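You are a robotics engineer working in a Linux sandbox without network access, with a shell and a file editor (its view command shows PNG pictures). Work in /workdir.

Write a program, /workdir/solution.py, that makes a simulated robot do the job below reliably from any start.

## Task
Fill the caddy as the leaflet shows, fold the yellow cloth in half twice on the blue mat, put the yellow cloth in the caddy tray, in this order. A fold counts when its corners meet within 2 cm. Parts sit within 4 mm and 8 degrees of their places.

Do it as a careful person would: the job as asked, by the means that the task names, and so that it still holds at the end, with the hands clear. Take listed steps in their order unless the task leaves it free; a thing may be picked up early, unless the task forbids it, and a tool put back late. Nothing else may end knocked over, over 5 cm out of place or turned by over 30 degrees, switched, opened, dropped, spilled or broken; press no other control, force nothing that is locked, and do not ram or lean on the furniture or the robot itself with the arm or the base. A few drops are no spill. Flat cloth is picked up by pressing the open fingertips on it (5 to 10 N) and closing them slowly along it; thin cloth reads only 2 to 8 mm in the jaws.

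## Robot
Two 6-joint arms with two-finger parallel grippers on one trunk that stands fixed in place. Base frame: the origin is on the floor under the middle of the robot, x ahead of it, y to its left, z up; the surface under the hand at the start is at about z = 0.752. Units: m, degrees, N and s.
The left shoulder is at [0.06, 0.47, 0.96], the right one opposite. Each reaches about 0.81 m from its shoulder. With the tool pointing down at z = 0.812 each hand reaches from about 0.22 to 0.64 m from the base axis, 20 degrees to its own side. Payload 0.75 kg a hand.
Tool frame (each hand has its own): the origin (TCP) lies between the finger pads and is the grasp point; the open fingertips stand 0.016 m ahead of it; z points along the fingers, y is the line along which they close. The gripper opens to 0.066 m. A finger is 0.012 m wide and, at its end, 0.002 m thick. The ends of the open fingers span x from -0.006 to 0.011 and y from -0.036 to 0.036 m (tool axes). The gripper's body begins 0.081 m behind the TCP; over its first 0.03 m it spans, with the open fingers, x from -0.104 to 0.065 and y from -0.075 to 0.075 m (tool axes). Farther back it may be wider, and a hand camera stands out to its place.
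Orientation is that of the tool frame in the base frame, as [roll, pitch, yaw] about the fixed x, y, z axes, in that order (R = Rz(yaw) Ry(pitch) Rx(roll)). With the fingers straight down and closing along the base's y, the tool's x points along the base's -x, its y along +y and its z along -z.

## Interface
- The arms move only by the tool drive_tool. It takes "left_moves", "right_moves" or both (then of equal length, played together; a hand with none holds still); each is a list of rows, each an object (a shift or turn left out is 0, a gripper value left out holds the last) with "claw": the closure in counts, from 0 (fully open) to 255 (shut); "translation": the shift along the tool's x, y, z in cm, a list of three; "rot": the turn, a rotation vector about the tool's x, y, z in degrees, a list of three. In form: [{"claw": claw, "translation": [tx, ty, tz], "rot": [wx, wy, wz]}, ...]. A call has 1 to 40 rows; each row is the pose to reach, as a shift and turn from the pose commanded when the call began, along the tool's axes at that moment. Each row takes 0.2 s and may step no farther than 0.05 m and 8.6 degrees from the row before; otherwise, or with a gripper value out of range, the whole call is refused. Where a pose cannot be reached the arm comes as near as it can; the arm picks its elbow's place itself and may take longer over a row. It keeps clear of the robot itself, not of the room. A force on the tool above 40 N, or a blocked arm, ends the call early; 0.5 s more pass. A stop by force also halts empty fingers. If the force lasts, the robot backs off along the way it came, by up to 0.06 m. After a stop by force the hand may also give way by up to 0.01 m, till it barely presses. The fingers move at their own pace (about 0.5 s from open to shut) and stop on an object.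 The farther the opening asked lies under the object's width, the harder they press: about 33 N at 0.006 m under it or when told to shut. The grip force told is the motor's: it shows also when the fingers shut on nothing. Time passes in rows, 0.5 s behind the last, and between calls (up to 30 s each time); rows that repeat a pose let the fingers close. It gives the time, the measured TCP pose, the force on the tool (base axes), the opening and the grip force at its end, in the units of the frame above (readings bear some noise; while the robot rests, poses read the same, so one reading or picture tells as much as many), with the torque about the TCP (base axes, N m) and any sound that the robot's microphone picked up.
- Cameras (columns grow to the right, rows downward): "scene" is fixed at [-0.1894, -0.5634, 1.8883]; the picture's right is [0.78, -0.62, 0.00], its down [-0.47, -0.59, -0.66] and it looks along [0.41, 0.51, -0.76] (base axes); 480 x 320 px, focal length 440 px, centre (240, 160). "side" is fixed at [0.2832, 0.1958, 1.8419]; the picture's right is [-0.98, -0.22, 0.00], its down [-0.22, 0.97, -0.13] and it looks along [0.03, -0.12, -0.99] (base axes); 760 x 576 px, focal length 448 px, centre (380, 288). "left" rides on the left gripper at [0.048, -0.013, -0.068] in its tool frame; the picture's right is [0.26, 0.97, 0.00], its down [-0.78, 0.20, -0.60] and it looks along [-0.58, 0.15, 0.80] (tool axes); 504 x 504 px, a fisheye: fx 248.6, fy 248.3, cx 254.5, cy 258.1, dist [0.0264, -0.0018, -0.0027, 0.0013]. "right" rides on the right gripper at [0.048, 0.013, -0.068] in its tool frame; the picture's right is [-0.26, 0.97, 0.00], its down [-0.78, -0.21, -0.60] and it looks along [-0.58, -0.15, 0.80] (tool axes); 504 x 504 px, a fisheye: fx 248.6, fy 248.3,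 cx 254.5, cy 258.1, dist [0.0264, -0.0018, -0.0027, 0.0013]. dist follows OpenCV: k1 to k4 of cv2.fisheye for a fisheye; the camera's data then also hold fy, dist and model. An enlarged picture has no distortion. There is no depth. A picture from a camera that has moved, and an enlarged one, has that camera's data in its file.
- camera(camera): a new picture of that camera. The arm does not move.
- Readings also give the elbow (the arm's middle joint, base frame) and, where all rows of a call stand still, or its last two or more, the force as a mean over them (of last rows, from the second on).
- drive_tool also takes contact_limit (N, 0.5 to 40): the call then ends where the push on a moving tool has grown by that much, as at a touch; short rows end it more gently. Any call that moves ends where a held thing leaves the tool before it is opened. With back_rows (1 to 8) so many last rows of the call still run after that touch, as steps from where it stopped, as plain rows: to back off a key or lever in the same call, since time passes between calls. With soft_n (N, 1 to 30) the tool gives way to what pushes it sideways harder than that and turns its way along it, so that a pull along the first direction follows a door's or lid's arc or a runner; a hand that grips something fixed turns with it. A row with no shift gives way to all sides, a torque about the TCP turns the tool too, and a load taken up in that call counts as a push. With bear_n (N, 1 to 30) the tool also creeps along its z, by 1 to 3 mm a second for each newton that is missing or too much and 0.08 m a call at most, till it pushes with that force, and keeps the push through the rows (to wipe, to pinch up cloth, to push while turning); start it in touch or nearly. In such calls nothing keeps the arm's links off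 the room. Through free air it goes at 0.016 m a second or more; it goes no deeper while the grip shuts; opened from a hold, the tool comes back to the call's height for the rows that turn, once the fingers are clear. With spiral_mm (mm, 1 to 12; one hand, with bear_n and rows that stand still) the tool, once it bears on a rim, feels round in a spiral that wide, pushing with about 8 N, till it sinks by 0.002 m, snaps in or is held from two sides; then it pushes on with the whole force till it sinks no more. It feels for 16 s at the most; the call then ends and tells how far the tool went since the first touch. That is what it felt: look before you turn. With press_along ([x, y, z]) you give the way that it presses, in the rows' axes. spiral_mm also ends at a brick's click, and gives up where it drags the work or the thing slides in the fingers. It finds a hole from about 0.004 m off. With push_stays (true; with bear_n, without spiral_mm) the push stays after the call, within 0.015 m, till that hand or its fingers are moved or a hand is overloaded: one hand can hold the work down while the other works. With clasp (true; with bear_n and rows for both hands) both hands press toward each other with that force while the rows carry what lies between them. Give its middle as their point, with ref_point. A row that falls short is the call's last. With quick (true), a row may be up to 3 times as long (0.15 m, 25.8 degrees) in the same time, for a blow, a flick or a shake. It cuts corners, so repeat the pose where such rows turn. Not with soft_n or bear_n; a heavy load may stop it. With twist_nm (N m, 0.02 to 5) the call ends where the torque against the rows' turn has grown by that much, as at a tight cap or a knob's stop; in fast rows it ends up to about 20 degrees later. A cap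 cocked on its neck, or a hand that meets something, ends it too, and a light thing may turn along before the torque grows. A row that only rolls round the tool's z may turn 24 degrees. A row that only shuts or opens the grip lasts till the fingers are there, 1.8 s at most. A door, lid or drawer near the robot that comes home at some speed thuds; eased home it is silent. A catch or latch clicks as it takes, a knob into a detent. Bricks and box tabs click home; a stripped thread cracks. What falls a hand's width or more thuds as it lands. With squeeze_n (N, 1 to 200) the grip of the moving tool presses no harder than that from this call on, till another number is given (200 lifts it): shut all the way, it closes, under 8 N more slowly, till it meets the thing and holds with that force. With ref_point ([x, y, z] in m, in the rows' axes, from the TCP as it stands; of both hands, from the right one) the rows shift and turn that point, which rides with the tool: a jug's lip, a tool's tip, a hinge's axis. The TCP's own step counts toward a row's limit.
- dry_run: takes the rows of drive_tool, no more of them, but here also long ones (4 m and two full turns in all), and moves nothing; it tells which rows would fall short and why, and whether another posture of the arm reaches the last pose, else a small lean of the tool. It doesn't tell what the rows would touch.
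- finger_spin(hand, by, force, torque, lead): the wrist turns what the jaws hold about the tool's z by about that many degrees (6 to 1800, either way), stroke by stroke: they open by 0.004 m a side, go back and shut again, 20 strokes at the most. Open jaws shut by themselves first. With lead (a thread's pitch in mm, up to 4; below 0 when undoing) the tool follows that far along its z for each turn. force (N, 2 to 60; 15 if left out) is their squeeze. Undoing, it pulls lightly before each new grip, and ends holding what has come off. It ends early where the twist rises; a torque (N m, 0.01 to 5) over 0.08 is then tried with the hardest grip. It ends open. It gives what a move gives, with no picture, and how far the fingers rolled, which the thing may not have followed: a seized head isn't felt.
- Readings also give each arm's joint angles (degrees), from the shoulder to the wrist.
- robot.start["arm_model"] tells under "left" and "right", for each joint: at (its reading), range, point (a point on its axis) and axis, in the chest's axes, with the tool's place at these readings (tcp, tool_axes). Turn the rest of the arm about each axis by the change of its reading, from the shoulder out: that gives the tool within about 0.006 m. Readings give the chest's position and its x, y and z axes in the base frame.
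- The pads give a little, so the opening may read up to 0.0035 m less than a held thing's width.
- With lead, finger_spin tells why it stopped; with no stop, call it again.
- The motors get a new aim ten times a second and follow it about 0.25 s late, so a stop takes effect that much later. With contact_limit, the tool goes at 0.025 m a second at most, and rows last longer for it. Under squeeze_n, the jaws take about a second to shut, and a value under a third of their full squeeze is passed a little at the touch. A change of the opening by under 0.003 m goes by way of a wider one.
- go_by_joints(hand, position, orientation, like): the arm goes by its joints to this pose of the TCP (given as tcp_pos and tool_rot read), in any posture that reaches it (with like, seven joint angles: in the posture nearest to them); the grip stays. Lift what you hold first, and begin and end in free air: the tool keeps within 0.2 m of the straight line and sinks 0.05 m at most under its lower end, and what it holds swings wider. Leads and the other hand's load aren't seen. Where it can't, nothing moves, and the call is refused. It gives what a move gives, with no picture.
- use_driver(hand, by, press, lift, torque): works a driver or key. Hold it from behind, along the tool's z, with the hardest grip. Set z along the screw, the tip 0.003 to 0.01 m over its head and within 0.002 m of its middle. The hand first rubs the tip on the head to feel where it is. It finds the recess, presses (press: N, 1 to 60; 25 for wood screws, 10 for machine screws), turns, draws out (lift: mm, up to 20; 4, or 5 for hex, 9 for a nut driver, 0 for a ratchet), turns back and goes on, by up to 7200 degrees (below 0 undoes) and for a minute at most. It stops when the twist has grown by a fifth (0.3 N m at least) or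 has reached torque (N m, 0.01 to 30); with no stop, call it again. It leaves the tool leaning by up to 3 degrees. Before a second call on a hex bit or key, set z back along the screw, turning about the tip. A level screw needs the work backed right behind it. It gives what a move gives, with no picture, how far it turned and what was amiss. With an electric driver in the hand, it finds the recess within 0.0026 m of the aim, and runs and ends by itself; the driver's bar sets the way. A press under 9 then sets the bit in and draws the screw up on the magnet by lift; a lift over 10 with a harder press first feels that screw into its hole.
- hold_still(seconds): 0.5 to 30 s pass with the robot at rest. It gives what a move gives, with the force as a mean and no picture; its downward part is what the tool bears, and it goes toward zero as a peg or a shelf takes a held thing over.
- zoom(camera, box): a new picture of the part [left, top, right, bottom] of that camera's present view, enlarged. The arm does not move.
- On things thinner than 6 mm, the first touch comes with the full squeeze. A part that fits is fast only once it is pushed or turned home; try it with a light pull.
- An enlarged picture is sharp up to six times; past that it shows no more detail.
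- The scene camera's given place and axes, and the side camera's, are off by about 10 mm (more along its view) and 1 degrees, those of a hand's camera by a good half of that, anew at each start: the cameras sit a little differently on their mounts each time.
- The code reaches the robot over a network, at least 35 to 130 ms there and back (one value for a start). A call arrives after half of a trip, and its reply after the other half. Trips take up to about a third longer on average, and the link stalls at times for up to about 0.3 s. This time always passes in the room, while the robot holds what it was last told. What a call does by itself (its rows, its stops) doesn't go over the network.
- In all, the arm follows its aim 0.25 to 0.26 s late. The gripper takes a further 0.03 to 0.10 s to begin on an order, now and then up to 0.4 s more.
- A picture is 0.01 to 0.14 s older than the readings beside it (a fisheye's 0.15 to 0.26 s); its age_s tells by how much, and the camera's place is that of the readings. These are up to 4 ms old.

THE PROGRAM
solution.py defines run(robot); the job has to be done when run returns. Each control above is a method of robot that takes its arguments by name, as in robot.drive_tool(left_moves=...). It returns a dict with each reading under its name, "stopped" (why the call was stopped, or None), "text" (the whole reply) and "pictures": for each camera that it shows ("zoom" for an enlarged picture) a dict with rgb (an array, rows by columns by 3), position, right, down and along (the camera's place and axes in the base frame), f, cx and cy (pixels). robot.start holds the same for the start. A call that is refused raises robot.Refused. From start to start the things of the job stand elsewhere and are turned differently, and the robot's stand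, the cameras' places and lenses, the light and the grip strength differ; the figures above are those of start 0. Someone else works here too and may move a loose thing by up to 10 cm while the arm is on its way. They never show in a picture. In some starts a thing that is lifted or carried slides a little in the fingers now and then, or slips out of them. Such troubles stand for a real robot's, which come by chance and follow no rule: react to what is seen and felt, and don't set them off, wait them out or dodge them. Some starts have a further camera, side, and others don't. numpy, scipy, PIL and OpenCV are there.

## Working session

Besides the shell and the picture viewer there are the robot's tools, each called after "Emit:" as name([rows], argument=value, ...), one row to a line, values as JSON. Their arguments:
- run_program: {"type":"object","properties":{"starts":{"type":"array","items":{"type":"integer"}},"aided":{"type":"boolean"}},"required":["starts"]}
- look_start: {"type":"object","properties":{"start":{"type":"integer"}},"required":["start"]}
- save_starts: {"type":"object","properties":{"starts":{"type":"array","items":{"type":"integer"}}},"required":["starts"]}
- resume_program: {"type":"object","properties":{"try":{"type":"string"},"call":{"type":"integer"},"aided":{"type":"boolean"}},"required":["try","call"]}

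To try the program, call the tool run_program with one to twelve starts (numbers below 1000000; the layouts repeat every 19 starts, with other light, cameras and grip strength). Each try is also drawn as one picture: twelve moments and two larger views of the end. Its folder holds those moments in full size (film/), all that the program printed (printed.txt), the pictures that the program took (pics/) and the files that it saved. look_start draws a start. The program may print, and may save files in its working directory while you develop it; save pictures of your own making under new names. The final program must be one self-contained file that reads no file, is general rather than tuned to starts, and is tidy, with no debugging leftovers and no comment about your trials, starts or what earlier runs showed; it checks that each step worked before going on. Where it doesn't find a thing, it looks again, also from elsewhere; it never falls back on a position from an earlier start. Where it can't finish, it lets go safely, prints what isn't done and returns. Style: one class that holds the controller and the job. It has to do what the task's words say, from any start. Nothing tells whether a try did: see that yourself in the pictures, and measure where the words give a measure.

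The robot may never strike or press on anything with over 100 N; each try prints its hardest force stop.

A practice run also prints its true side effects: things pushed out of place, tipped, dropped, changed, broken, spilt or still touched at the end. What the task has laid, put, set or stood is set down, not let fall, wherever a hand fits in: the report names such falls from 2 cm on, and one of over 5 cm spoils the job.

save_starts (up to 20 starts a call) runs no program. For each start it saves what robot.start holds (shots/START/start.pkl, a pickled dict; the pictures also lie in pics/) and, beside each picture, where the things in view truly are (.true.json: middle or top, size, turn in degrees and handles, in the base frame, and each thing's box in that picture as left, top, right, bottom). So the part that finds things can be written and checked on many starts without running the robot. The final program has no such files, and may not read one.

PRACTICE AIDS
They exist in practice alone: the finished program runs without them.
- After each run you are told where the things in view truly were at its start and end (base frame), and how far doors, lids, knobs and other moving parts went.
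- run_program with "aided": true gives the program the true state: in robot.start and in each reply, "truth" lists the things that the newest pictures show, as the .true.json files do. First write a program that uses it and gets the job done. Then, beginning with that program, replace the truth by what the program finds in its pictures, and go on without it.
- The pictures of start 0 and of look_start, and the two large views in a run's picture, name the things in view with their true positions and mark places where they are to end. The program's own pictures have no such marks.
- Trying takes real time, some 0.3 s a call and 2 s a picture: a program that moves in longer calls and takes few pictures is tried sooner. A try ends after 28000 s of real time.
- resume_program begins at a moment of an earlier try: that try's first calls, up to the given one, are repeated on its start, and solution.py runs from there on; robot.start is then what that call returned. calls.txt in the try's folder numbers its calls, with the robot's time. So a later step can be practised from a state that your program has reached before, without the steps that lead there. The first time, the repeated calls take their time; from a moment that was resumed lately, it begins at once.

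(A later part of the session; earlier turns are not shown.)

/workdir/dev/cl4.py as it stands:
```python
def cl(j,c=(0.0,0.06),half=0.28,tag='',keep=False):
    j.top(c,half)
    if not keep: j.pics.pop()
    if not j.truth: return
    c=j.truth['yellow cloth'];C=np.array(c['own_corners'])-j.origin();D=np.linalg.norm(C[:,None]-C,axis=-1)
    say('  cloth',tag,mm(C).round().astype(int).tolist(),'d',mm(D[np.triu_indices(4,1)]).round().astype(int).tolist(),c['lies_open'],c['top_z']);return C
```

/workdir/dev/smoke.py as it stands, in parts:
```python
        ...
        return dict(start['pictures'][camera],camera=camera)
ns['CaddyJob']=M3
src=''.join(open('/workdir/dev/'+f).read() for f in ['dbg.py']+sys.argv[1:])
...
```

```bash
cd /workdir && sed -i "s/^ns\['CaddyJob'\]=M3/M3.learn_pose=lambda s,p:p.update(edge_fit=1.0)\nns['CaddyJob']=M3/" dev/smoke.py && python3 dev/smoke.py cl4.py e27.py 2>&1 | tail -40 | cut -c1-220
```

```text
VARIANT 114 /tmp/chk/x_start114 0 0.015 0.056 (0.009, 28)
  cloth start [[-150, -135, 760], [-140, 149, 767], [-137, 150, 753], [-161, -138, 753]] d [284, 285, 13, 14, 288, 289] 0.51 0.767
  12.2 scoop left -> (True, [10.0, 271.0], 41, 'tilt', 2, 0.002, 0) p1
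  cloth draw_out [[-150, -135, 760], [-140, 149, 767], [-137, 150, 753], [-161, -138, 753]] d [284, 285, 13, 14, 288, 289] 0.51 0.767
  33.8 scoop left -> (True, [-60.0, 247.0], -45, 'tilt', 2, 0.002, 0) p3
  45.8 scoop right -> (True, [-144.0, -30.0], 55, 'tilt', 2, 0.002, 0) p4
  52.4 stretch -> (272, 272) p4
  65.8 fold_once -> (True, [([-146.0, 155.0], 96), ([-137.0, -135.0], 93)]) p6
  cloth fold_once [[-150, -135, 760], [-140, 149, 767], [-137, 150, 753], [-161, -138, 753]] d [284, 285, 13, 14, 288, 289] 0.51 0.767
  76.8 folded -> (True, [287.0, 144.0, 288.0, 144.0], 1.5) p7
  86.2 scoop left -> (True, [-91.0, 160.0], -88, 'tilt', 13, 0.002, 0) p9
  cloth fold_again [[-150, -135, 760], [-140, 149, 767], [-137, 150, 753], [-161, -138, 753]] d [284, 285, 13, 14, 288, 289] 0.51 0.767
 100.0 folded -> (True, [142.0, 144.0, 144.0, 143.0], 1.6) p10
 109.0 scoop right -> (True, [-67.0, -130.0], 92, 'tilt', 28, 0.002, 0) p12
  cloth stow [[-150, -135, 760], [-140, 149, 767], [-137, 150, 753], [-161, -138, 753]] d [284, 285, 13, 14, 288, 289] 0.51 0.767
 118.4 folded -> (True, [143.0, 145.0, 143.0, 146.0], 1.0) p13
  cloth end [[-150, -135, 760], [-140, 149, 767], [-137, 150, 753], [-161, -138, 753]] d [284, 285, 13, 14, 288, 289] 0.51 0.767
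ERR x
^
  File "/workdir/dev/smoke.py", line 30, in drive_tool
    def drive_tool(s,**k): raise SystemError('first move')
                           ^^^^^^^^^^^^^^^^^^^^^^^^^^^^^^^
SystemError: first move
```

Emit:
run_program(starts=[114,115,117,118,119,120,121,123,124,125,126,132], aided=true)

```text
start 114: the program ran to its end; ended at 815 s after 427 calls; force stops 0; side effects: none; picture: runs/037_start114/film.png
truly, at the start (base frame, m): screen mist bottle middle [0.328, 0.282, 0.806], turned -40.0 degrees; dusting brush middle [0.457, 0.287, 0.796], turned 64.0 degrees; swab box middle [0.379, 0.444, 0.79], turned 41.0 degrees; lens pen middle [0.291, 0.385, 0.796], turned -103.0 degrees; dropper bottle middle [0.282, 0.342, 0.793], turned -98.0 degrees; yellow cloth middle [0.582, 0.351, 0.767], its own corners [[0.47, 0.416, 0.751], [0.478, 0.311, 0.751], [0.663, 0.248, 0.751], [0.667, 0.454, 0.751]], 38% lying open; blue mat top [0.47, 0.04, 0.752], turned -90.0 degrees; caddy tray top [0.405, -0.27, 0.754], turned -90.0 degrees; cleaning caddy middle [0.433, -0.27, 0.767], turned -90.0 degrees
truly, at the end (base frame, m): screen mist bottle middle [0.532, -0.195, 0.81], turned -102.0 degrees; dusting brush middle [0.532, -0.238, 0.8], turned 36.0 degrees; swab box middle [0.532, -0.279, 0.794], turned 0.0 degrees; lens pen middle [0.531, -0.316, 0.8], turned -75.0 degrees; dropper bottle middle [0.531, -0.35, 0.797], turned -129.0 degrees; yellow cloth middle [0.496, 0.065, 0.759], its own corners [[0.493, 0.263, 0.779], [0.369, 0.085, 0.767], [0.525, -0.132, 0.756], [0.472, 0.038, 0.753]], 45% lying open; blue mat top [0.47, 0.04, 0.752], turned -90.0 degrees; caddy tray top [0.405, -0.27, 0.754], turned -90.0 degrees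; cleaning caddy middle [0.433, -0.27, 0.767], turned -90.0 degrees; leaflet middle [0.843, 0.029, 0.883], turned -97.0 degrees

start 115: the program ran to its end; ended at 752 s after 416 calls; force stops 0; side effects: none; picture: runs/037_start115/film.png
truly, at the start (base frame, m): screen mist bottle middle [0.451, 0.296, 0.806], turned -11.0 degrees; dusting brush middle [0.399, 0.148, 0.798], turned -103.0 degrees; swab box middle [0.361, 0.344, 0.79], turned 110.0 degrees; lens pen middle [0.292, 0.3, 0.796], turned -77.0 degrees; dropper bottle middle [0.359, 0.263, 0.793], turned -81.0 degrees; yellow cloth middle [0.555, 0.356, 0.767], its own corners [[0.454, 0.421, 0.751], [0.464, 0.313, 0.751], [0.621, 0.26, 0.751], [0.624, 0.382, 0.805]], 30% lying open; blue mat top [0.47, 0.04, 0.752], turned -90.0 degrees; caddy tray top [0.405, -0.27, 0.754], turned -90.0 degrees; cleaning caddy middle [0.433, -0.27, 0.767], turned -90.0 degrees
truly, at the end (base frame, m): screen mist bottle middle [0.533, -0.194, 0.81], turned -70.0 degrees; dusting brush middle [0.533, -0.238, 0.8], turned -104.0 degrees; swab box middle [0.532, -0.279, 0.794], turned 0.0 degrees; lens pen middle [0.533, -0.316, 0.8], turned -79.0 degrees; dropper bottle middle [0.532, -0.351, 0.797], turned -66.0 degrees; yellow cloth middle [0.488, 0.088, 0.764], its own corners [[0.368, 0.091, 0.763], [0.535, -0.089, 0.753], [0.365, 0.096, 0.76], [0.509, 0.27, 0.751]], 42% lying open; blue mat top [0.47, 0.04, 0.752], turned -90.0 degrees; caddy tray top [0.405, -0.27, 0.754], turned -90.0 degrees; cleaning caddy middle [0.433, -0.27, 0.767], turned -90.0 degrees; leaflet middle [0.831, 0.109, 0.883], turned -92.0 degrees

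start 117: the program ran to its end; ended at 814 s after 428 calls; force stops 0; side effects: none; picture: runs/037_start117/film.png
truly, at the start (base frame, m): screen mist bottle middle [0.319, 0.275, 0.806], turned 108.0 degrees; dusting brush middle [0.279, 0.461, 0.796], turned -12.0 degrees; swab box middle [0.307, 0.341, 0.79], turned 126.0 degrees; lens pen middle [0.364, 0.424, 0.796], turned -70.0 degrees; dropper bottle middle [0.374, 0.321, 0.793], turned -69.0 degrees; yellow cloth middle [0.585, 0.385, 0.767], its own corners [[0.476, 0.425, 0.757], [0.505, 0.346, 0.751], [0.647, 0.308, 0.751], [0.627, 0.471, 0.769]], 32% lying open; blue mat top [0.47, 0.04, 0.752], turned -90.0 degrees; caddy tray top [0.405, -0.27, 0.754], turned -90.0 degrees; cleaning caddy middle [0.433, -0.27, 0.767], turned -90.0 degrees
truly, at the end (base frame, m): screen mist bottle middle [0.533, -0.195, 0.81], turned 63.0 degrees; dusting brush middle [0.534, -0.238, 0.8], turned -89.0 degrees; swab box middle [0.533, -0.278, 0.794], turned 89.0 degrees; lens pen middle [0.532, -0.316, 0.8], turned -83.0 degrees; dropper bottle middle [0.532, -0.351, 0.797], turned -68.0 degrees; yellow cloth middle [0.447, 0.064, 0.755], its own corners [[0.33, 0.212, 0.762], [0.342, -0.063, 0.754], [0.474, -0.087, 0.756], [0.458, 0.185, 0.759]], 72% lying open; blue mat top [0.47, 0.04, 0.752], turned -90.0 degrees; caddy tray top [0.404, -0.27, 0.754], turned -90.0 degrees; cleaning caddy middle [0.432, -0.27, 0.767], turned -90.0 degrees

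start 118: the program ran to its end; ended at 752 s after 393 calls; force stops 0; side effects: none; picture: runs/037_start118/film.png
truly, at the start (base frame, m): screen mist bottle middle [0.397, 0.139, 0.808], turned -129.0 degrees; dusting brush middle [0.408, 0.43, 0.796], turned 9.0 degrees; swab box middle [0.342, 0.28, 0.79], turned -170.0 degrees; lens pen middle [0.348, 0.427, 0.796], turned -99.0 degrees; dropper bottle middle [0.309, 0.351, 0.793], turned 77.0 degrees; yellow cloth middle [0.568, 0.377, 0.768], its own corners [[0.455, 0.386, 0.757], [0.493, 0.346, 0.751], [0.641, 0.327, 0.751], [0.588, 0.479, 0.774]], 28% lying open; blue mat top [0.47, 0.04, 0.752], turned -90.0 degrees; caddy tray top [0.405, -0.27, 0.754], turned -90.0 degrees; cleaning caddy middle [0.433, -0.27, 0.767], turned -90.0 degrees
truly, at the end (base frame, m): screen mist bottle middle [0.534, -0.193, 0.81], turned -173.0 degrees; dusting brush middle [0.533, -0.237, 0.8], turned -51.0 degrees; swab box middle [0.532, -0.278, 0.794], turned 90.0 degrees; lens pen middle [0.532, -0.314, 0.8], turned -112.0 degrees; dropper bottle middle [0.533, -0.351, 0.797], turned 47.0 degrees; yellow cloth middle [0.415, 0.032, 0.769], its own corners [[0.464, -0.116, 0.755], [0.357, -0.058, 0.755], [0.363, 0.137, 0.767], [0.42, 0.018, 0.775]], 27% lying open; blue mat top [0.47, 0.04, 0.752], turned -90.0 degrees; caddy tray top [0.405, -0.27, 0.754], turned -90.0 degrees; cleaning caddy middle [0.433, -0.27, 0.767], turned -90.0 degrees; leaflet middle [0.809, -0.028, 0.883], turned -98.0 degrees

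start 119: the program ran to its end; ended at 761 s after 395 calls; force stops 0; side effects: none; picture: runs/037_start119/film.png
truly, at the start (base frame, m): screen mist bottle middle [0.352, 0.346, 0.806], turned 40.0 degrees; dusting brush middle [0.432, 0.201, 0.798], turned 20.0 degrees; swab box middle [0.32, 0.443, 0.79], turned 56.0 degrees; lens pen middle [0.459, 0.452, 0.796], turned -94.0 degrees; dropper bottle middle [0.412, 0.281, 0.793], turned 120.0 degrees; yellow cloth middle [0.546, 0.358, 0.771], its own corners [[0.448, 0.422, 0.761], [0.464, 0.307, 0.751], [0.607, 0.245, 0.751], [0.543, 0.381, 0.806]], 27% lying open; blue mat top [0.47, 0.04, 0.752], turned -90.0 degrees; caddy tray top [0.405, -0.27, 0.754], turned -90.0 degrees; cleaning caddy middle [0.433, -0.27, 0.767], turned -90.0 degrees
truly, at the end (base frame, m): screen mist bottle middle [0.533, -0.193, 0.81], turned -22.0 degrees; dusting brush middle [0.534, -0.237, 0.8], turned -16.0 degrees; swab box middle [0.532, -0.278, 0.794], turned 0.0 degrees; lens pen middle [0.533, -0.315, 0.8], turned -123.0 degrees; dropper bottle middle [0.532, -0.35, 0.797], turned 89.0 degrees; yellow cloth middle [0.471, 0.073, 0.764], its own corners [[0.435, 0.035, 0.778], [0.504, -0.065, 0.753], [0.393, 0.117, 0.763], [0.435, 0.253, 0.751]], 41% lying open; blue mat top [0.47, 0.04, 0.752], turned -90.0 degrees; caddy tray top [0.405, -0.27, 0.754], turned -90.0 degrees; cleaning caddy middle [0.433, -0.27, 0.767], turned -90.0 degrees; leaflet middle [0.818, 0.145, 0.883], turned -89.0 degrees

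start 120: the program ran to its end; ended at 802 s after 409 calls; force stops 0; side effects: none; picture: runs/037_start120/film.png
truly, at the start (base frame, m): screen mist bottle middle [0.437, 0.314, 0.806], turned 14.0 degrees; dusting brush middle [0.35, 0.344, 0.796], turned 71.0 degrees; swab box middle [0.427, 0.429, 0.79], turned -172.0 degrees; lens pen middle [0.49, 0.274, 0.796], turned -92.0 degrees; dropper bottle middle [0.278, 0.436, 0.793], turned -10.0 degrees; yellow cloth middle [0.563, 0.367, 0.765], its own corners [[0.469, 0.422, 0.751], [0.485, 0.322, 0.751], [0.628, 0.254, 0.751], [0.522, 0.437, 0.754]], 27% lying open; blue mat top [0.47, 0.04, 0.752], turned -90.0 degrees; caddy tray top [0.405, -0.27, 0.754], turned -90.0 degrees; cleaning caddy middle [0.433, -0.27, 0.767], turned -90.0 degrees
truly, at the end (base frame, m): screen mist bottle middle [0.532, -0.195, 0.81], turned -48.0 degrees; dusting brush middle [0.532, -0.237, 0.8], turned 36.0 degrees; swab box middle [0.533, -0.277, 0.794], turned 90.0 degrees; lens pen middle [0.532, -0.315, 0.8], turned -94.0 degrees; dropper bottle middle [0.531, -0.35, 0.797], turned 85.0 degrees; yellow cloth middle [0.46, 0.104, 0.762], its own corners [[0.443, 0.066, 0.753], [0.47, 0.255, 0.77], [0.308, 0.173, 0.768], [0.454, -0.07, 0.753]], 54% lying open; blue mat top [0.47, 0.04, 0.752], turned -90.0 degrees; caddy tray top [0.405, -0.27, 0.754], turned -90.0 degrees; cleaning caddy middle [0.433, -0.27, 0.767], turned -90.0 degrees

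start 121: the program ran to its end; ended at 698 s after 368 calls; force stops 0; side effects: none; picture: runs/037_start121/film.png
truly, at the start (base frame, m): screen mist bottle middle [0.328, 0.137, 0.808], turned -43.0 degrees; dusting brush middle [0.274, 0.294, 0.796], turned -72.0 degrees; swab box middle [0.334, 0.259, 0.79], turned -111.0 degrees; lens pen middle [0.464, 0.374, 0.796], turned -89.0 degrees; dropper bottle middle [0.396, 0.298, 0.793], turned 156.0 degrees; yellow cloth middle [0.565, 0.364, 0.767], its own corners [[0.459, 0.415, 0.759], [0.502, 0.349, 0.751], [0.641, 0.293, 0.751], [0.637, 0.472, 0.751]], 27% lying open; blue mat top [0.47, 0.04, 0.752], turned -90.0 degrees; caddy tray top [0.405, -0.27, 0.754], turned -90.0 degrees; cleaning caddy middle [0.433, -0.27, 0.767], turned -90.0 degrees
truly, at the end (base frame, m): screen mist bottle middle [0.534, -0.194, 0.81], turned -71.0 degrees; dusting brush middle [0.532, -0.238, 0.8], turned -88.0 degrees; swab box middle [0.532, -0.279, 0.794], turned 180.0 degrees; lens pen middle [0.532, -0.315, 0.8], turned -98.0 degrees; dropper bottle middle [0.532, -0.35, 0.797], turned 124.0 degrees; yellow cloth middle [0.406, 0.16, 0.766], its own corners [[0.498, 0.116, 0.763], [0.487, 0.332, 0.751], [0.426, 0.146, 0.753], [0.384, -0.019, 0.768]], 46% lying open; blue mat top [0.47, 0.04, 0.752], turned -90.0 degrees; caddy tray top [0.405, -0.27, 0.754], turned -90.0 degrees; cleaning caddy middle [0.433, -0.27, 0.767], turned -90.0 degrees

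start 123: the program ran to its end; ended at 844 s after 434 calls; force stops 0; side effects: none; picture: runs/037_start123/film.png
truly, at the start (base frame, m): screen mist bottle middle [0.329, 0.314, 0.806], turned 25.0 degrees; dusting brush middle [0.288, 0.4, 0.796], turned -148.0 degrees; swab box middle [0.272, 0.264, 0.79], turned 23.0 degrees; lens pen middle [0.276, 0.343, 0.796], turned -79.0 degrees; dropper bottle middle [0.355, 0.259, 0.793], turned 159.0 degrees; yellow cloth middle [0.568, 0.346, 0.768], its own corners [[0.46, 0.405, 0.753], [0.487, 0.303, 0.751], [0.605, 0.237, 0.751], [0.634, 0.371, 0.788]], 29% lying open; blue mat top [0.47, 0.04, 0.752], turned -90.0 degrees; caddy tray top [0.405, -0.27, 0.754], turned -90.0 degrees; cleaning caddy middle [0.433, -0.27, 0.767], turned -90.0 degrees
truly, at the end (base frame, m): screen mist bottle middle [0.532, -0.195, 0.81], turned -20.0 degrees; dusting brush middle [0.533, -0.238, 0.8], turned -164.0 degrees; swab box middle [0.532, -0.279, 0.794], turned 0.0 degrees; lens pen middle [0.532, -0.316, 0.8], turned -80.0 degrees; dropper bottle middle [0.533, -0.35, 0.797], turned 144.0 degrees; yellow cloth middle [0.412, 0.118, 0.762], its own corners [[0.371, -0.051, 0.766], [0.361, 0.164, 0.754], [0.526, 0.212, 0.753], [0.308, 0.175, 0.753]], 33% lying open; blue mat top [0.47, 0.04, 0.752], turned -90.0 degrees; caddy tray top [0.405, -0.27, 0.754], turned -90.0 degrees; cleaning caddy middle [0.433, -0.27, 0.767], turned -90.0 degrees

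start 124: the program ran to its end; ended at 758 s after 402 calls; force stops 0; side effects: none; picture: runs/037_start124/film.png
truly, at the start (base frame, m): screen mist bottle middle [0.403, 0.138, 0.808], turned -22.0 degrees; dusting brush middle [0.422, 0.327, 0.796], turned 44.0 degrees; swab box middle [0.335, 0.204, 0.792], turned -7.0 degrees; lens pen middle [0.332, 0.379, 0.796], turned -97.0 degrees; dropper bottle middle [0.283, 0.397, 0.793], turned 42.0 degrees; yellow cloth middle [0.556, 0.401, 0.768], its own corners [[0.439, 0.462, 0.751], [0.469, 0.364, 0.751], [0.645, 0.335, 0.751], [0.61, 0.493, 0.751]], 33% lying open; blue mat top [0.47, 0.09, 0.752], turned -90.0 degrees; caddy tray top [0.405, -0.22, 0.754], turned -90.0 degrees; cleaning caddy middle [0.433, -0.22, 0.767], turned -90.0 degrees
truly, at the end (base frame, m): screen mist bottle middle [0.532, -0.145, 0.81], turned -70.0 degrees; dusting brush middle [0.532, -0.188, 0.8], turned -2.0 degrees; swab box middle [0.534, -0.228, 0.794], turned -90.0 degrees; lens pen middle [0.532, -0.266, 0.8], turned -116.0 degrees; dropper bottle middle [0.532, -0.3, 0.797], turned -3.0 degrees; yellow cloth middle [0.427, 0.085, 0.764], its own corners [[0.402, -0.047, 0.764], [0.407, -0.056, 0.767], [0.499, 0.117, 0.753], [0.384, 0.148, 0.776]], 36% lying open; blue mat top [0.47, 0.09, 0.752], turned -90.0 degrees; caddy tray top [0.405, -0.22, 0.754], turned -90.0 degrees; cleaning caddy middle [0.433, -0.22, 0.767], turned -90.0 degrees

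start 125: the program ran to its end; ended at 782 s after 394 calls; force stops 0; side effects: none; picture: runs/037_start125/film.png
truly, at the start (base frame, m): screen mist bottle middle [0.392, 0.364, 0.806], turned -75.0 degrees; dusting brush middle [0.398, 0.25, 0.796], turned 111.0 degrees; swab box middle [0.37, 0.425, 0.79], turned -139.0 degrees; lens pen middle [0.278, 0.266, 0.796], turned -86.0 degrees; dropper bottle middle [0.353, 0.07, 0.795], turned -131.0 degrees; yellow cloth middle [0.51, 0.315, 0.771], its own corners [[0.427, 0.397, 0.751], [0.447, 0.278, 0.751], [0.562, 0.232, 0.751], [0.518, 0.426, 0.756]], 24% lying open; blue mat top [0.42, -0.01, 0.752], turned -90.0 degrees; caddy tray top [0.355, -0.32, 0.754], turned -90.0 degrees; cleaning caddy middle [0.383, -0.32, 0.767], turned -90.0 degrees
truly, at the end (base frame, m): screen mist bottle middle [0.483, -0.244, 0.81], turned -134.0 degrees; dusting brush middle [0.483, -0.288, 0.8], turned 79.0 degrees; swab box middle [0.483, -0.329, 0.794], turned -179.0 degrees; lens pen middle [0.481, -0.366, 0.8], turned -70.0 degrees; dropper bottle middle [0.482, -0.401, 0.797], turned -116.0 degrees; yellow cloth middle [0.432, 0.065, 0.76], its own corners [[0.473, 0.178, 0.791], [0.329, 0.044, 0.762], [0.441, -0.13, 0.78], [0.376, 0.088, 0.761]], 34% lying open; blue mat top [0.42, -0.01, 0.752], turned -90.0 degrees; caddy tray top [0.354, -0.32, 0.754], turned -90.0 degrees; cleaning caddy middle [0.382, -0.32, 0.767], turned -90.0 degrees; leaflet middle [0.81, -0.082, 0.883], turned -107.0 degrees

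start 126: the program ran to its end; ended at 734 s after 399 calls; force stops 0; side effects: none; picture: runs/037_start126/film.png
truly, at the start (base frame, m): screen mist bottle middle [0.416, 0.317, 0.806], turned -24.0 degrees; dusting brush middle [0.297, 0.366, 0.796], turned 112.0 degrees; swab box middle [0.29, 0.263, 0.79], turned 45.0 degrees; lens pen middle [0.397, 0.414, 0.796], turned -84.0 degrees; dropper bottle middle [0.339, 0.253, 0.793], turned -88.0 degrees; yellow cloth middle [0.555, 0.346, 0.768], its own corners [[0.446, 0.407, 0.751], [0.489, 0.307, 0.751], [0.615, 0.236, 0.751], [0.535, 0.402, 0.789]], 30% lying open; blue mat top [0.47, 0.04, 0.752], turned -90.0 degrees; caddy tray top [0.405, -0.27, 0.754], turned -90.0 degrees; cleaning caddy middle [0.433, -0.27, 0.767], turned -90.0 degrees
truly, at the end (base frame, m): screen mist bottle middle [0.533, -0.195, 0.81], turned -85.0 degrees; dusting brush middle [0.534, -0.238, 0.8], turned 82.0 degrees; swab box middle [0.534, -0.279, 0.794], turned 0.0 degrees; lens pen middle [0.533, -0.316, 0.8], turned -98.0 degrees; dropper bottle middle [0.534, -0.35, 0.797], turned -97.0 degrees; yellow cloth middle [0.49, 0.053, 0.759], its own corners [[0.55, -0.134, 0.753], [0.397, 0.079, 0.762], [0.454, 0.252, 0.752], [0.43, 0.025, 0.756]], 37% lying open; blue mat top [0.47, 0.04, 0.752], turned -90.0 degrees; caddy tray top [0.405, -0.27, 0.754], turned -90.0 degrees; cleaning caddy middle [0.433, -0.27, 0.767], turned -90.0 degrees; leaflet middle [0.87, 0.011, 0.883], turned -105.0 degrees

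start 132: the program ran to its end; ended at 771 s after 406 calls; force stops 0; side effects: none; picture: runs/037_start132/film.png
truly, at the start (base frame, m): screen mist bottle middle [0.467, 0.236, 0.808], turned 46.0 degrees; dusting brush middle [0.317, 0.398, 0.796], turned 86.0 degrees; swab box middle [0.29, 0.506, 0.79], turned 117.0 degrees; lens pen middle [0.34, 0.5, 0.796], turned -83.0 degrees; dropper bottle middle [0.372, 0.375, 0.793], turned -39.0 degrees; yellow cloth middle [0.508, 0.421, 0.769], its own corners [[0.396, 0.459, 0.757], [0.432, 0.383, 0.751], [0.561, 0.335, 0.751], [0.571, 0.525, 0.751]], 34% lying open; blue mat top [0.42, 0.09, 0.752], turned -90.0 degrees; caddy tray top [0.355, -0.22, 0.754], turned -90.0 degrees; cleaning caddy middle [0.383, -0.22, 0.767], turned -90.0 degrees
truly, at the end (base frame, m): screen mist bottle middle [0.483, -0.144, 0.81], turned 0.0 degrees; dusting brush middle [0.483, -0.187, 0.8], turned 32.0 degrees; swab box middle [0.481, -0.229, 0.794], turned 1.0 degrees; lens pen middle [0.481, -0.266, 0.8], turned -113.0 degrees; dropper bottle middle [0.481, -0.299, 0.797], turned -78.0 degrees; yellow cloth middle [0.425, 0.148, 0.764], its own corners [[0.336, 0.153, 0.758], [0.419, -0.031, 0.753], [0.352, 0.144, 0.753], [0.454, 0.327, 0.757]], 35% lying open; blue mat top [0.42, 0.09, 0.752], turned -90.0 degrees; caddy tray top [0.354, -0.219, 0.754], turned -90.0 degrees; cleaning caddy middle [0.382, -0.22, 0.767], turned -90.0 degrees; leaflet middle [0.793, 0.108, 0.883], turned -85.0 degrees
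```

```bash
cd /workdir && for s in 114 115 117 118; do echo "== $s"; sed -n '/VARIANT/,$p' runs/037_start$s/out.txt | grep -v ' look ' | grep -v '^  File\|^    \|Traceback' | sed 's/, 7[0-9][0-9]\]/]/g; s/\.0//g; s/\/tmp[^ ]*//' | cut -c1-190 | head -32; done
```

```text
== 114
VARIANT 114 /workdir/runs/037_start114 0 015 056 (009, 28)
  cloth start [[0, 376], [8, 271], [193, 208], [197, 414]] d [105, 256, 201, 195, 237, 206] 0.38 0.805
 435.8 scoop left -> (True, [10, 270], 47, 'tilt', 2, 0019, 10.6) p1
  cloth draw_out [[-124, 190], [-141, -33], [84, 144], [61, 298]] d [224, 213, 215, 286, 388, 156] 0.64 0.79
 458.4 scoop left -> (True, [-140, -33], 55, 'tilt', 2, 0018, 14.5) p3
  cloth draw_out [[-122, 191], [-142, -39], [78, 141], [61, 296]] d [231, 206, 211, 284, 392, 156] 0.66 0.791
 479.6 scoop left -> (True, [-123, 194], -41, 'tilt', 2, 0015, 18.8) p5
ERR the hands would meet
  cloth put_cloth_down [[-123, 193], [-143, -38], [78, 141], [57, 295]] d [232, 208, 207, 284, 388, 155] 0.66 0.79
 506.1 scoop left -> (True, [-150, 1], 2, 'tilt', 2, 0017, 32.6) p7
 514 hanging_length -> 354 p8
 535 scoop right -> (True, [-119, -81], 82, 'tilt', 2, 0017, 33.1) p10
 543.1 stretch -> (329, 327) p10
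 575.6 scoop left -> (True, [-72, 74], -2, 'tilt', 1, 0106, 28.3) p12
  cloth draw_out [[-4, 59], [-12, 194], [-158, 96, 800], [-40, -63]] d [140, 164, 128, 176, 260, 200] 0.39 0.8
  cloth spread [[-4, 59], [-12, 194], [-158, 96, 800], [-40, -63]] d [140, 164, 128, 176, 260, 200] 0.39 0.8
 602.4 scoop left -> (True, [-150, 134], -38, 'tilt', 1, 0018, 23.7) p15
ERR the hands would meet
  cloth put_cloth_down [[-4, 59], [-13, 194], [-161, 91], [-40, -63]] d [140, 165, 128, 180, 260, 198] 0.39 0.798
 627 scoop left -> (True, [-32, -78], 109, 'tilt', 17, 0017, 13.4) p17
 634 hanging_length -> 383 p18
 657.2 scoop right -> (True, [-1, -22], -142, 'tilt', 20, 0012, 33.8) p20
 664.3 stretch -> (323, 319) p20
 700.6 scoop left -> (True, [-75, 21], -13, 'tilt', 2, 0023, 3.4) p22
  cloth draw_out [[-157, -31], [27, -168], [-73, 4], [-18, 192]] d [230, 93, 263, 199, 363, 196] 0.54 0.79
  cloth spread [[-157, -31], [27, -168], [-73, 4], [-18, 192]] d [230, 93, 263, 199, 363, 196] 0.54 0.79
 727.4 scoop left -> (True, [-23, 186], -73, 'tilt', 2, 0016, 32.9) p25
 739.8 scoop right -> (True, [-158, -29], 27, 'tilt', 1, 0018, 11.2) p26
ERR the hands would meet
  cloth put_cloth_down [[-162, -34], [27, -168], [-73, 4], [-16, 192]] d [232, 98, 269, 199, 363, 197] 0.57 0.789
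 770.5 scoop left -> (True, [-160, -36], 29, 'tilt', 3, 0017, 18.9) p28
 777.8 hanging_length -> 374 p29
== 115
VARIANT 115 /workdir/runs/037_start115 0005 015 0725 (008, 20)
  cloth start [[-16, 381], [-6, 273], [151, 220], [154, 342, 805]] d [108, 232, 183, 166, 182, 134] 0.3 0.806
 422.2 scoop left -> (True, [-8, 267], 42, 'tilt', 3, 0032, 14.6) p1
  cloth draw_out [[-179, 124], [-157, -21], [73, 162], [-3, 296]] d [147, 255, 246, 294, 352, 154] 0.59 0.792
 445 scoop left -> (True, [-138, -39], 72, 'tilt', 3, 0023, 32.7) p3
  cloth draw_out [[-181, 121], [-160, -22], [72, 162], [-3, 295]] d [145, 256, 249, 296, 354, 153] 0.59 0.792
 464.1 scoop left -> (True, [-157, -25], 28, 'tilt', 3, 0019, 22.1) p5
 471.7 hanging_length -> 345 p6
 492.7 scoop right -> (True, [-123, -82], 74, 'tilt', 2, 0016, 25.5) p8
 500.9 stretch -> (320, 319) p8
 532.6 scoop left -> (True, [-66, 34], 20, 'tilt', 2, 0022, 11.2) p10
  cloth draw_out [[29, 72], [42, 227], [-158, 139], [-118, -37]] d [156, 199, 183, 219, 309, 180] 0.37 0.786
  cloth spread [[29, 72], [42, 227], [-158, 139], [-118, -37]] d [156, 199, 183, 219, 309, 180] 0.37 0.786
 559.6 scoop left -> (True, [-156, 144], -37, 'tilt', 3, 0022, 32.9) p13
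ERR the hands would meet
  cloth put_cloth_down [[28, 72], [42, 227], [-164, 144], [-119, -36]] d [156, 205, 182, 222, 308, 186] 0.37 0.786
 587 scoop left -> (True, [30, 68], 152, 'tilt', 2, 0018, 17.9) p15
 595.6 hanging_length -> 398 p16
 617.5 scoop right -> (True, [-174, 35], -1, 'tilt', 7, 0021, 33.4) p18
 624.3 stretch -> (338, 331) p18
 654.1 scoop left -> (True, [-80, 41], -7, 'tilt', 2, 0018, 22) p20
  cloth draw_out [[-139, 181], [-87, -33], [80, -161], [-149, -37]] d [220, 406, 218, 210, 62, 260] 0.38 0.775
  cloth spread [[-139, 181], [-87, -33], [80, -161], [-149, -37]] d [220, 406, 218, 210, 62, 260] 0.38 0.775
 680.8 scoop left -> (True, [-139, 178], -65, 'tilt', 1, 0018, 25.5) p23
ERR the hands would meet
  cloth put_cloth_down [[-148, 175], [-87, -33], [77, -158], [-149, -37]] d [217, 402, 212, 206, 62, 256] 0.39 0.773
 708.2 scoop left -> (True, [-148, -38], 30, 'tilt', 2, 0016, 32.4) p25
 715.4 hanging_length -> 352 p26
 734.3 scoop right -> (True, [-81, -123], 92, 'tilt', 2, 0017, 22.2) p28
 741.9 stretch -> (327, 326) p28
TimeoutError

== 117
VARIANT 117 /workdir/runs/037_start117 0005 0 0725 (009, 28)
  cloth start [[6, 385], [35, 306], [177, 268], [157, 431]] d [84, 207, 158, 147, 176, 165] 0.32 0.812
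 479.4 scoop left -> (True, [27, 294], 53, 'tilt', 2, 0033, 5.4) p2
  cloth draw_out [[-176, 160], [-134, -13], [31, 98], [45, 274]] d [178, 216, 249, 199, 338, 177] 0.63 0.784
 505.2 scoop left -> (True, [-134, -33], 63, 'tilt', 3, 0034, 7) p4
  cloth draw_out [[-176, 158], [-154, -27], [26, 90], [41, 267]] d [186, 213, 243, 215, 353, 178] 0.65 0.785
 529.6 scoop left -> (True, [41, 265], -114, 'tilt', 2, 0025, 11.1) p6
 537.7 hanging_length -> 388 p7
 558.6 scoop right -> (False, [-113, -26], -103, 'tilt', 2, 0, 17.6) p9
 572.9 scoop right -> (False, [-113, -25], -119, 'tilt', 2, 0001, 0.1) p10
 589.1 scoop right -> (True, [-114, -25], -129, 'tilt', 2, 0023, 2.9) p11
   stopped 591 stopped in row 7 (right hand): the held thing left the tool; the commanded pose is now the
ERR the cloth slipped or caught
  cloth put_cloth_down [[-74, 141], [-114, -24], [-22, 112], [-46, 28]] d [170, 60, 116, 164, 86, 87] 0.35 0.793
 623 scoop left -> (True, [-173, 142], -23, 'tilt', 2, 0031, 21.8) p13
 631.7 hanging_length -> 295 p14
 653.5 scoop right -> (True, [-45, -94], 59, 'tilt', 2, 0018, 21.7) p16
 662.2 stretch -> (270, 265) p16
 694.6 scoop left -> (True, [-51, -41], 9, 'tilt', 4, 0021, 21.9) p19
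  cloth draw_out [[-37, 169], [49, 66], [-29, -113], [-171, 137]] d [137, 283, 139, 195, 231, 288] 0.59 0.793
  cloth spread [[-37, 169], [49, 66], [-29, -113], [-171, 137]] d [137, 283, 139, 195, 231, 288] 0.59 0.793
 721.9 scoop left -> (True, [-169, 136], -24, 'tilt', 1, 0032, 4.8) p21
 736.1 scoop right -> (True, [-30, -110], 75, 'tilt', 2, 0016, 15.4) p22
 743.5 stretch -> (272, 267) p22
 757.2 fold_once -> (False, [([-138, 173], 101), ([-144, -97], 114)]) p24
  cloth fold_once [[-141, 175], [-128, -104], [4, -128], [-8, 145]] d [279, 336, 136, 134, 276, 273] 0.71 0.769
 778.4 scoop left -> (True, [-139, 173], -47, 'tilt', 1, 002, 12.8) p26
ERR the hands would meet
  cloth put_cloth_down [[-136, 172], [-128, -104], [4, -128], [-8, 145]] d [276, 331, 131, 134, 276, 273] 0.72 0.769
 804.7 scoop left -> (True, [-136, 170], -47, 'tilt', 1, 0017, 13.5) p28
ERR the hands would meet
  cloth put_cloth_down [[-140, 172], [-128, -103], [4, -127], [-12, 145]] d [275, 332, 131, 134, 274, 272] 0.72 0.769
== 118
VARIANT 118 /workdir/runs/037_start118 0 015 0725 (008, 20)
  cloth start [[-15, 346], [23, 306], [171, 287], [118, 439]] d [56, 195, 163, 149, 165, 163] 0.28 0.807
 422.4 scoop left -> (True, [36, 290], 53, 'tilt', 2, 0016, 25.8) p1
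  cloth draw_out [[-156, 140], [-136, -39], [25, 79], [25, 249]] d [180, 191, 211, 200, 330, 170] 0.56 0.791
 443.9 scoop left -> (True, [-162, -29], 33, 'tilt', 2, 0028, 5.6) p3
  cloth draw_out [[-163, 131], [-148, -58], [25, 78], [25, 249]] d [190, 196, 222, 220, 353, 171] 0.58 0.79
 465.6 scoop left -> (True, [-144, -60], 48, 'tilt', 2, 002, 13.6) p5
 472.9 hanging_length -> 356 p6
 493.4 scoop right -> (True, [-144, -83], 74, 'tilt', 1, 0014, 26) p8
 501.8 stretch -> (331, 331) p8
 537.8 scoop left -> (True, [-56, 30], 20, 'tilt', 2, 0027, 9.1) p11
  cloth draw_out [[-55, 28], [76, 221], [-164, 134], [-5, -45]] d [233, 152, 89, 255, 278, 239] 0.5 0.785
  cloth spread [[-55, 28], [76, 221], [-164, 134], [-5, -45]] d [233, 152, 89, 255, 278, 239] 0.5 0.785
 572.2 scoop left -> (True, [-168, 147], -29, 'tilt', 1, 0032, 5.8) p14
ERR the hands would meet
  cloth put_cloth_down [[-56, 29], [78, 219], [-172, 151], [-7, -44]] d [233, 168, 88, 259, 276, 255] 0.5 0.785
 595.8 scoop left -> (True, [-144, 81], 28, 'tilt', 2, 0017, 25.6) p16
 603.5 hanging_length -> 302 p17
   stopped 625.4 stopped in row 4 (right hand): the held thing left the tool; the commanded pose is now the
 625.4 scoop right -> (False, [-97, -83], 57, 'tilt', 2, 0, 20.3) p19
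 639.1 scoop right -> (True, [-94, -80], 58, 'tilt', 2, 0032, 2.4) p20
 648.1 stretch -> (277, 278) p20
 677.9 scoop left -> (True, [-87, -29], 28, 'tilt', 2, 0023, 8.9) p22
  cloth draw_out [[-144, -73], [-169, 128], [-2, 126], [-45, 70]] d [203, 244, 174, 167, 137, 71] 0.4 0.788
  cloth spread [[-144, -73], [-169, 128], [-2, 126], [-45, 70]] d [203, 244, 174, 167, 137, 71] 0.4 0.788
 706.3 scoop left -> (True, [-168, 127], -31, 'tilt', 2, 0018, 21.9) p25
ERR the hands would meet
  cloth put_cloth_down [[-144, -73], [-174, 127], [-2, 127], [-47, 72]] d [202, 245, 175, 172, 138, 72] 0.41 0.788
 734.4 scoop left -> (True, [54, 88], 154, 'tilt', 5, 0024, 7) p27
 743.2 hanging_length -> 196 p28
  cloth spread [[-6, -156], [-113, -98], [-107, 97], [-50, -22]] d [122, 273, 142, 196, 101, 132] 0.27 0.797
TimeoutError
```

```bash
cd /workdir && for s in 119 120 121 123 124 125 126 132; do echo "== $s"; sed -n '/VARIANT/,$p' runs/037_start$s/out.txt | grep -v ' look \|VARIANT\|cloth spread\|put_cloth_down' | grep -v '^  File\|^    \|Traceback' | sed "s/, 7[0-9][0-9]\]/]/g; s/\.0,/,/g; s/\.0\]/]/g; s/'tilt', //; s/, /,/g; s/\] d \[\([0-9]*\),.*\] /] AB \1 /" | cut -c1-130 | head -13; done; cat dev/w.py
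```

```text
== 119
  cloth start [[-22,382],[-6,267],[137,205],[73,341,806]] AB 116 0.27 0.808
 385.8 scoop left -> (True,[-6,268],65,2,0.0018,10.0) p1
  cloth draw_out [[-129,190],[-139,-33],[65,160],[-13,165]] AB 224 0.53 0.79
 407.1 scoop left -> (True,[-136,-35],59,2,0.0018,18.4) p3
  cloth draw_out [[-129,190],[-144,-35],[61,158],[-14,165]] AB 226 0.55 0.79
 425.1 scoop left -> (True,[43,221],-104,2,0.0019,10.0) p5
 432.9 hanging_length -> 313 p6
 452.7 scoop right -> (True,[-132,-99],79,1,0.0019,11.2) p8
 460.7 stretch -> (288,288) p8
 489.6 scoop left -> (True,[-123,23],7,1,0.0019,11.8) p10
  cloth draw_out [[-160,135],[-51,-70],[-5,103],[-1,147]] AB 232 0.44 0.794
 516.7 scoop left -> (True,[-159,134],-30,2,0.0021,8.7) p13
ERR the hands would meet
== 120
  cloth start [[-1,382],[15,282],[158,214],[52,397]] AB 101 0.27 0.797
 456.5 scoop left -> (True,[16,281],50,2,0.0018,8.4) p1
  cloth draw_out [[-117,249],[-132,-28],[22,98],[-120,144]] AB 280 0.42 0.794
 482.1 scoop left -> (True,[-116,247],-58,2,0.0017,12.6) p3
ERR the hands would meet
 517.7 scoop left -> (True,[-114,248],-58,3,0.0018,17.1) p6
ERR the hands would meet
 553.2 scoop left -> (True,[-111,248],-58,2,0.0018,14.7) p9
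 567.0 scoop right -> (True,[-142,-9],52,2,0.0021,16.6) p10
ERR the hands would meet
 602.3 scoop left -> (True,[31,47],166,5,0.0024,7.0) p12
 610.5 hanging_length -> 351 p13
 630.8 scoop right -> (True,[-89,-77],76,1,0.0019,8.0) p15
== 121
  cloth start [[-11,375],[32,309],[171,253],[167,432]] AB 79 0.28 0.811
 357.0 scoop left -> (True,[-6,302],29,2,0.0025,7.5) p1
  cloth draw_out [[-238,74],[-83,66],[59,162],[1,234]] AB 156 0.51 0.793
 379.9 scoop left -> (True,[-207,33],38,2,0.0024,12.1) p4
  cloth draw_out [[-173,-18],[-81,62],[59,162],[-42,238]] AB 122 0.41 0.792
 401.2 scoop left -> (True,[-43,236],-83,2,0.0017,20.3) p7
 409.0 hanging_length -> 388 p8
 430.3 scoop right -> (False,[-110,-43],-94,2,0.0001,5.2) p10
 443.1 scoop right -> (False,[-109,-42],-95,2,0.0002,0.0) p11
 456.1 scoop right -> (False,[-108,-41],-104,2,0,26.2) p12
ERR the cloth's lowest corner could not be taken
 482.6 scoop left -> (True,[-109,186],-40,2,0.0026,14.3) p14
 497.8 scoop right -> (True,[-109,-98],44,2,0.0016,32.7) p15
== 123
  cloth start [[-10,365],[17,263],[135,197],[164,331]] AB 106 0.29 0.805
 503.0 scoop left -> (True,[16,263],66,2,0.0025,4.3) p1
  cloth draw_out [[-125,145],[-143,-16],[50,162],[33,291]] AB 162 0.59 0.787
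 531.6 scoop left -> (True,[-140,-19],59,2,0.0029,15.8) p3
  cloth draw_out [[-126,137],[-156,-36],[41,152],[23,282]] AB 176 0.61 0.784
 558.4 scoop left -> (True,[-164,166],-14,1,0.0024,4.2) p5
 567.0 hanging_length -> 345 p6
 587.5 scoop right -> (True,[-31,-117],104,1,0.0021,6.9) p8
 595.0 stretch -> (320,321) p8
 626.0 scoop left -> (True,[-104,51],7,2,0.0022,21.7) p10
  cloth draw_out [[18,169],[-166,142],[-137,-84],[-100,151]] AB 186 0.39 0.789
 655.2 scoop left -> (True,[-166,139],-32,1,0.0022,10.7) p13
ERR the hands would meet
== 124
  cloth start [[-31,372],[-1,274],[175,245],[140,403]] AB 102 0.33 0.806
 414.1 scoop left -> (False,[-0,273],58,2,0.0002,0.0) p1
 423.8 scoop left -> (True,[36,269],53,2,0.0026,8.8) p2
  cloth draw_out [[-156,141],[-168,-65],[14,67],[54,184]] AB 206 0.58 0.787
 451.4 scoop left -> (True,[-173,-63],47,2,0.003,21.0) p4
  cloth draw_out [[-158,137],[-142,-88],[14,67],[54,184]] AB 226 0.58 0.791
 471.8 scoop left -> (True,[53,182],-126,3,0.0023,2.9) p6
 479.8 hanging_length -> 400 p7
 501.5 scoop right -> (False,[-64,-53],-143,13,0.0004,0.0) p9
 515.5 scoop right -> (True,[-97,-103],31,1,0.0027,9.2) p10
 522.4 stretch -> (340,337) p10
   stopped 557.9 stopped in row 4 (left hand): the held thing left the tool; the commanded pose is now the 
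 557.9 scoop left -> (False,[-47,27],8,1,0,0.1) p12
== 125
  cloth start [[7,407],[27,288],[142,242],[98,436]] AB 121 0.24 0.824
 407.6 scoop left -> (True,[28,286],50,3,0.0026,21.8) p1
  cloth draw_out [[-108,273],[-83,22],[77,77],[2,257]] AB 252 0.42 0.804
 438.1 scoop left -> (True,[-106,271],-55,3,0.002,8.1) p4
ERR the hands would meet
 463.5 scoop left -> (True,[-104,268],-50,3,0.0017,21.8) p6
ERR the hands would meet
 490.7 scoop left -> (True,[-103,276],-58,2,0.0018,11.9) p8
ERR the hands would meet
 515.0 scoop left -> (True,[81,70],166,15,0.0021,5.1) p10
 523.1 hanging_length -> 400 p11
 543.3 scoop right -> (True,[-45,-7],-17,2,0.0018,16.7) p13
 550.7 stretch -> (340,338) p13
== 126
  cloth start [[-24,367],[19,267],[145,196],[65,362]] AB 109 0.3 0.803
 383.9 scoop left -> (False,[4,271],44,2,0,22.9) p1
 394.3 scoop left -> (True,[14,271],55,2,0.004,31.6) p2
  cloth draw_out [[-146,201],[-138,-31],[70,106],[-95,107]] AB 232 0.48 0.781
 416.4 scoop left -> (True,[-141,-28],65,2,0.0022,12.5) p4
  cloth draw_out [[-146,195],[-138,-41],[71,106],[-96,104]] AB 236 0.48 0.783
 435.2 scoop left -> (True,[-111,214],-85,2,0.002,19.4) p6
 443.0 hanging_length -> 286 p7
ERR the hands would meet
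 472.8 scoop left -> (True,[-99,116],-28,1,0.0019,12.2) p9
ERR the hands would meet
 498.9 scoop left -> (True,[-132,-111],48,7,0.0021,14.1) p11
 505.6 hanging_length -> 354 p12
== 132
  cloth start [[-24,369],[12,293],[141,245],[151,435]] AB 84 0.34 0.808
 425.2 scoop left -> (True,[12,293],51,3,0.0026,26.1) p1
  cloth draw_out [[-114,85],[-90,-85],[87,88],[23,232]] AB 172 0.56 0.786
 450.3 scoop left -> (False,[-89,-84],62,2,0,8.2) p3
 461.6 scoop left -> (True,[-86,-85],69,2,0.0034,11.7) p4
  cloth draw_out [[-116,79],[-85,-87],[78,82],[22,227]] AB 169 0.58 0.785
 486.8 scoop left -> (True,[-128,74],11,2,0.0018,30.5) p6
 494.3 hanging_length -> 354 p7
 513.7 scoop right -> (True,[-58,-123],89,2,0.0015,29.5) p9
 521.8 stretch -> (329,326) p9
 552.8 scoop left -> (True,[-56,58],-8,2,0.002,30.2) p11
  cloth draw_out [[-31,210],[-180,118],[-122,-71],[-113,175]] AB 176 0.31 0.789
 582.1 scoop left -> (True,[-165,139],-43,1,0.0022,5.1) p14
from lib import *
# w.py size run:start:idx,idx ...
S=int(sys.argv[1]);ims=[];lab=[]
for a in sys.argv[2:]:
    r,s,I=a.split(':');L=pickle.load(open(f'runs/{int(r):03d}_start{s}/log.pkl','rb'))['pics']
    for i in eval('['+I+']'):
        im=bgr(L[i]);k=S/max(im.shape[:2]);ims.append(cv2.resize(im,None,fx=k,fy=k,interpolation=cv2.INTER_AREA));lab.append(f"{s}/{i} {L[i]['t']:.0f}")
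mont(ims,min(len(ims),1600//S),'v/a.png',labels=lab)
```

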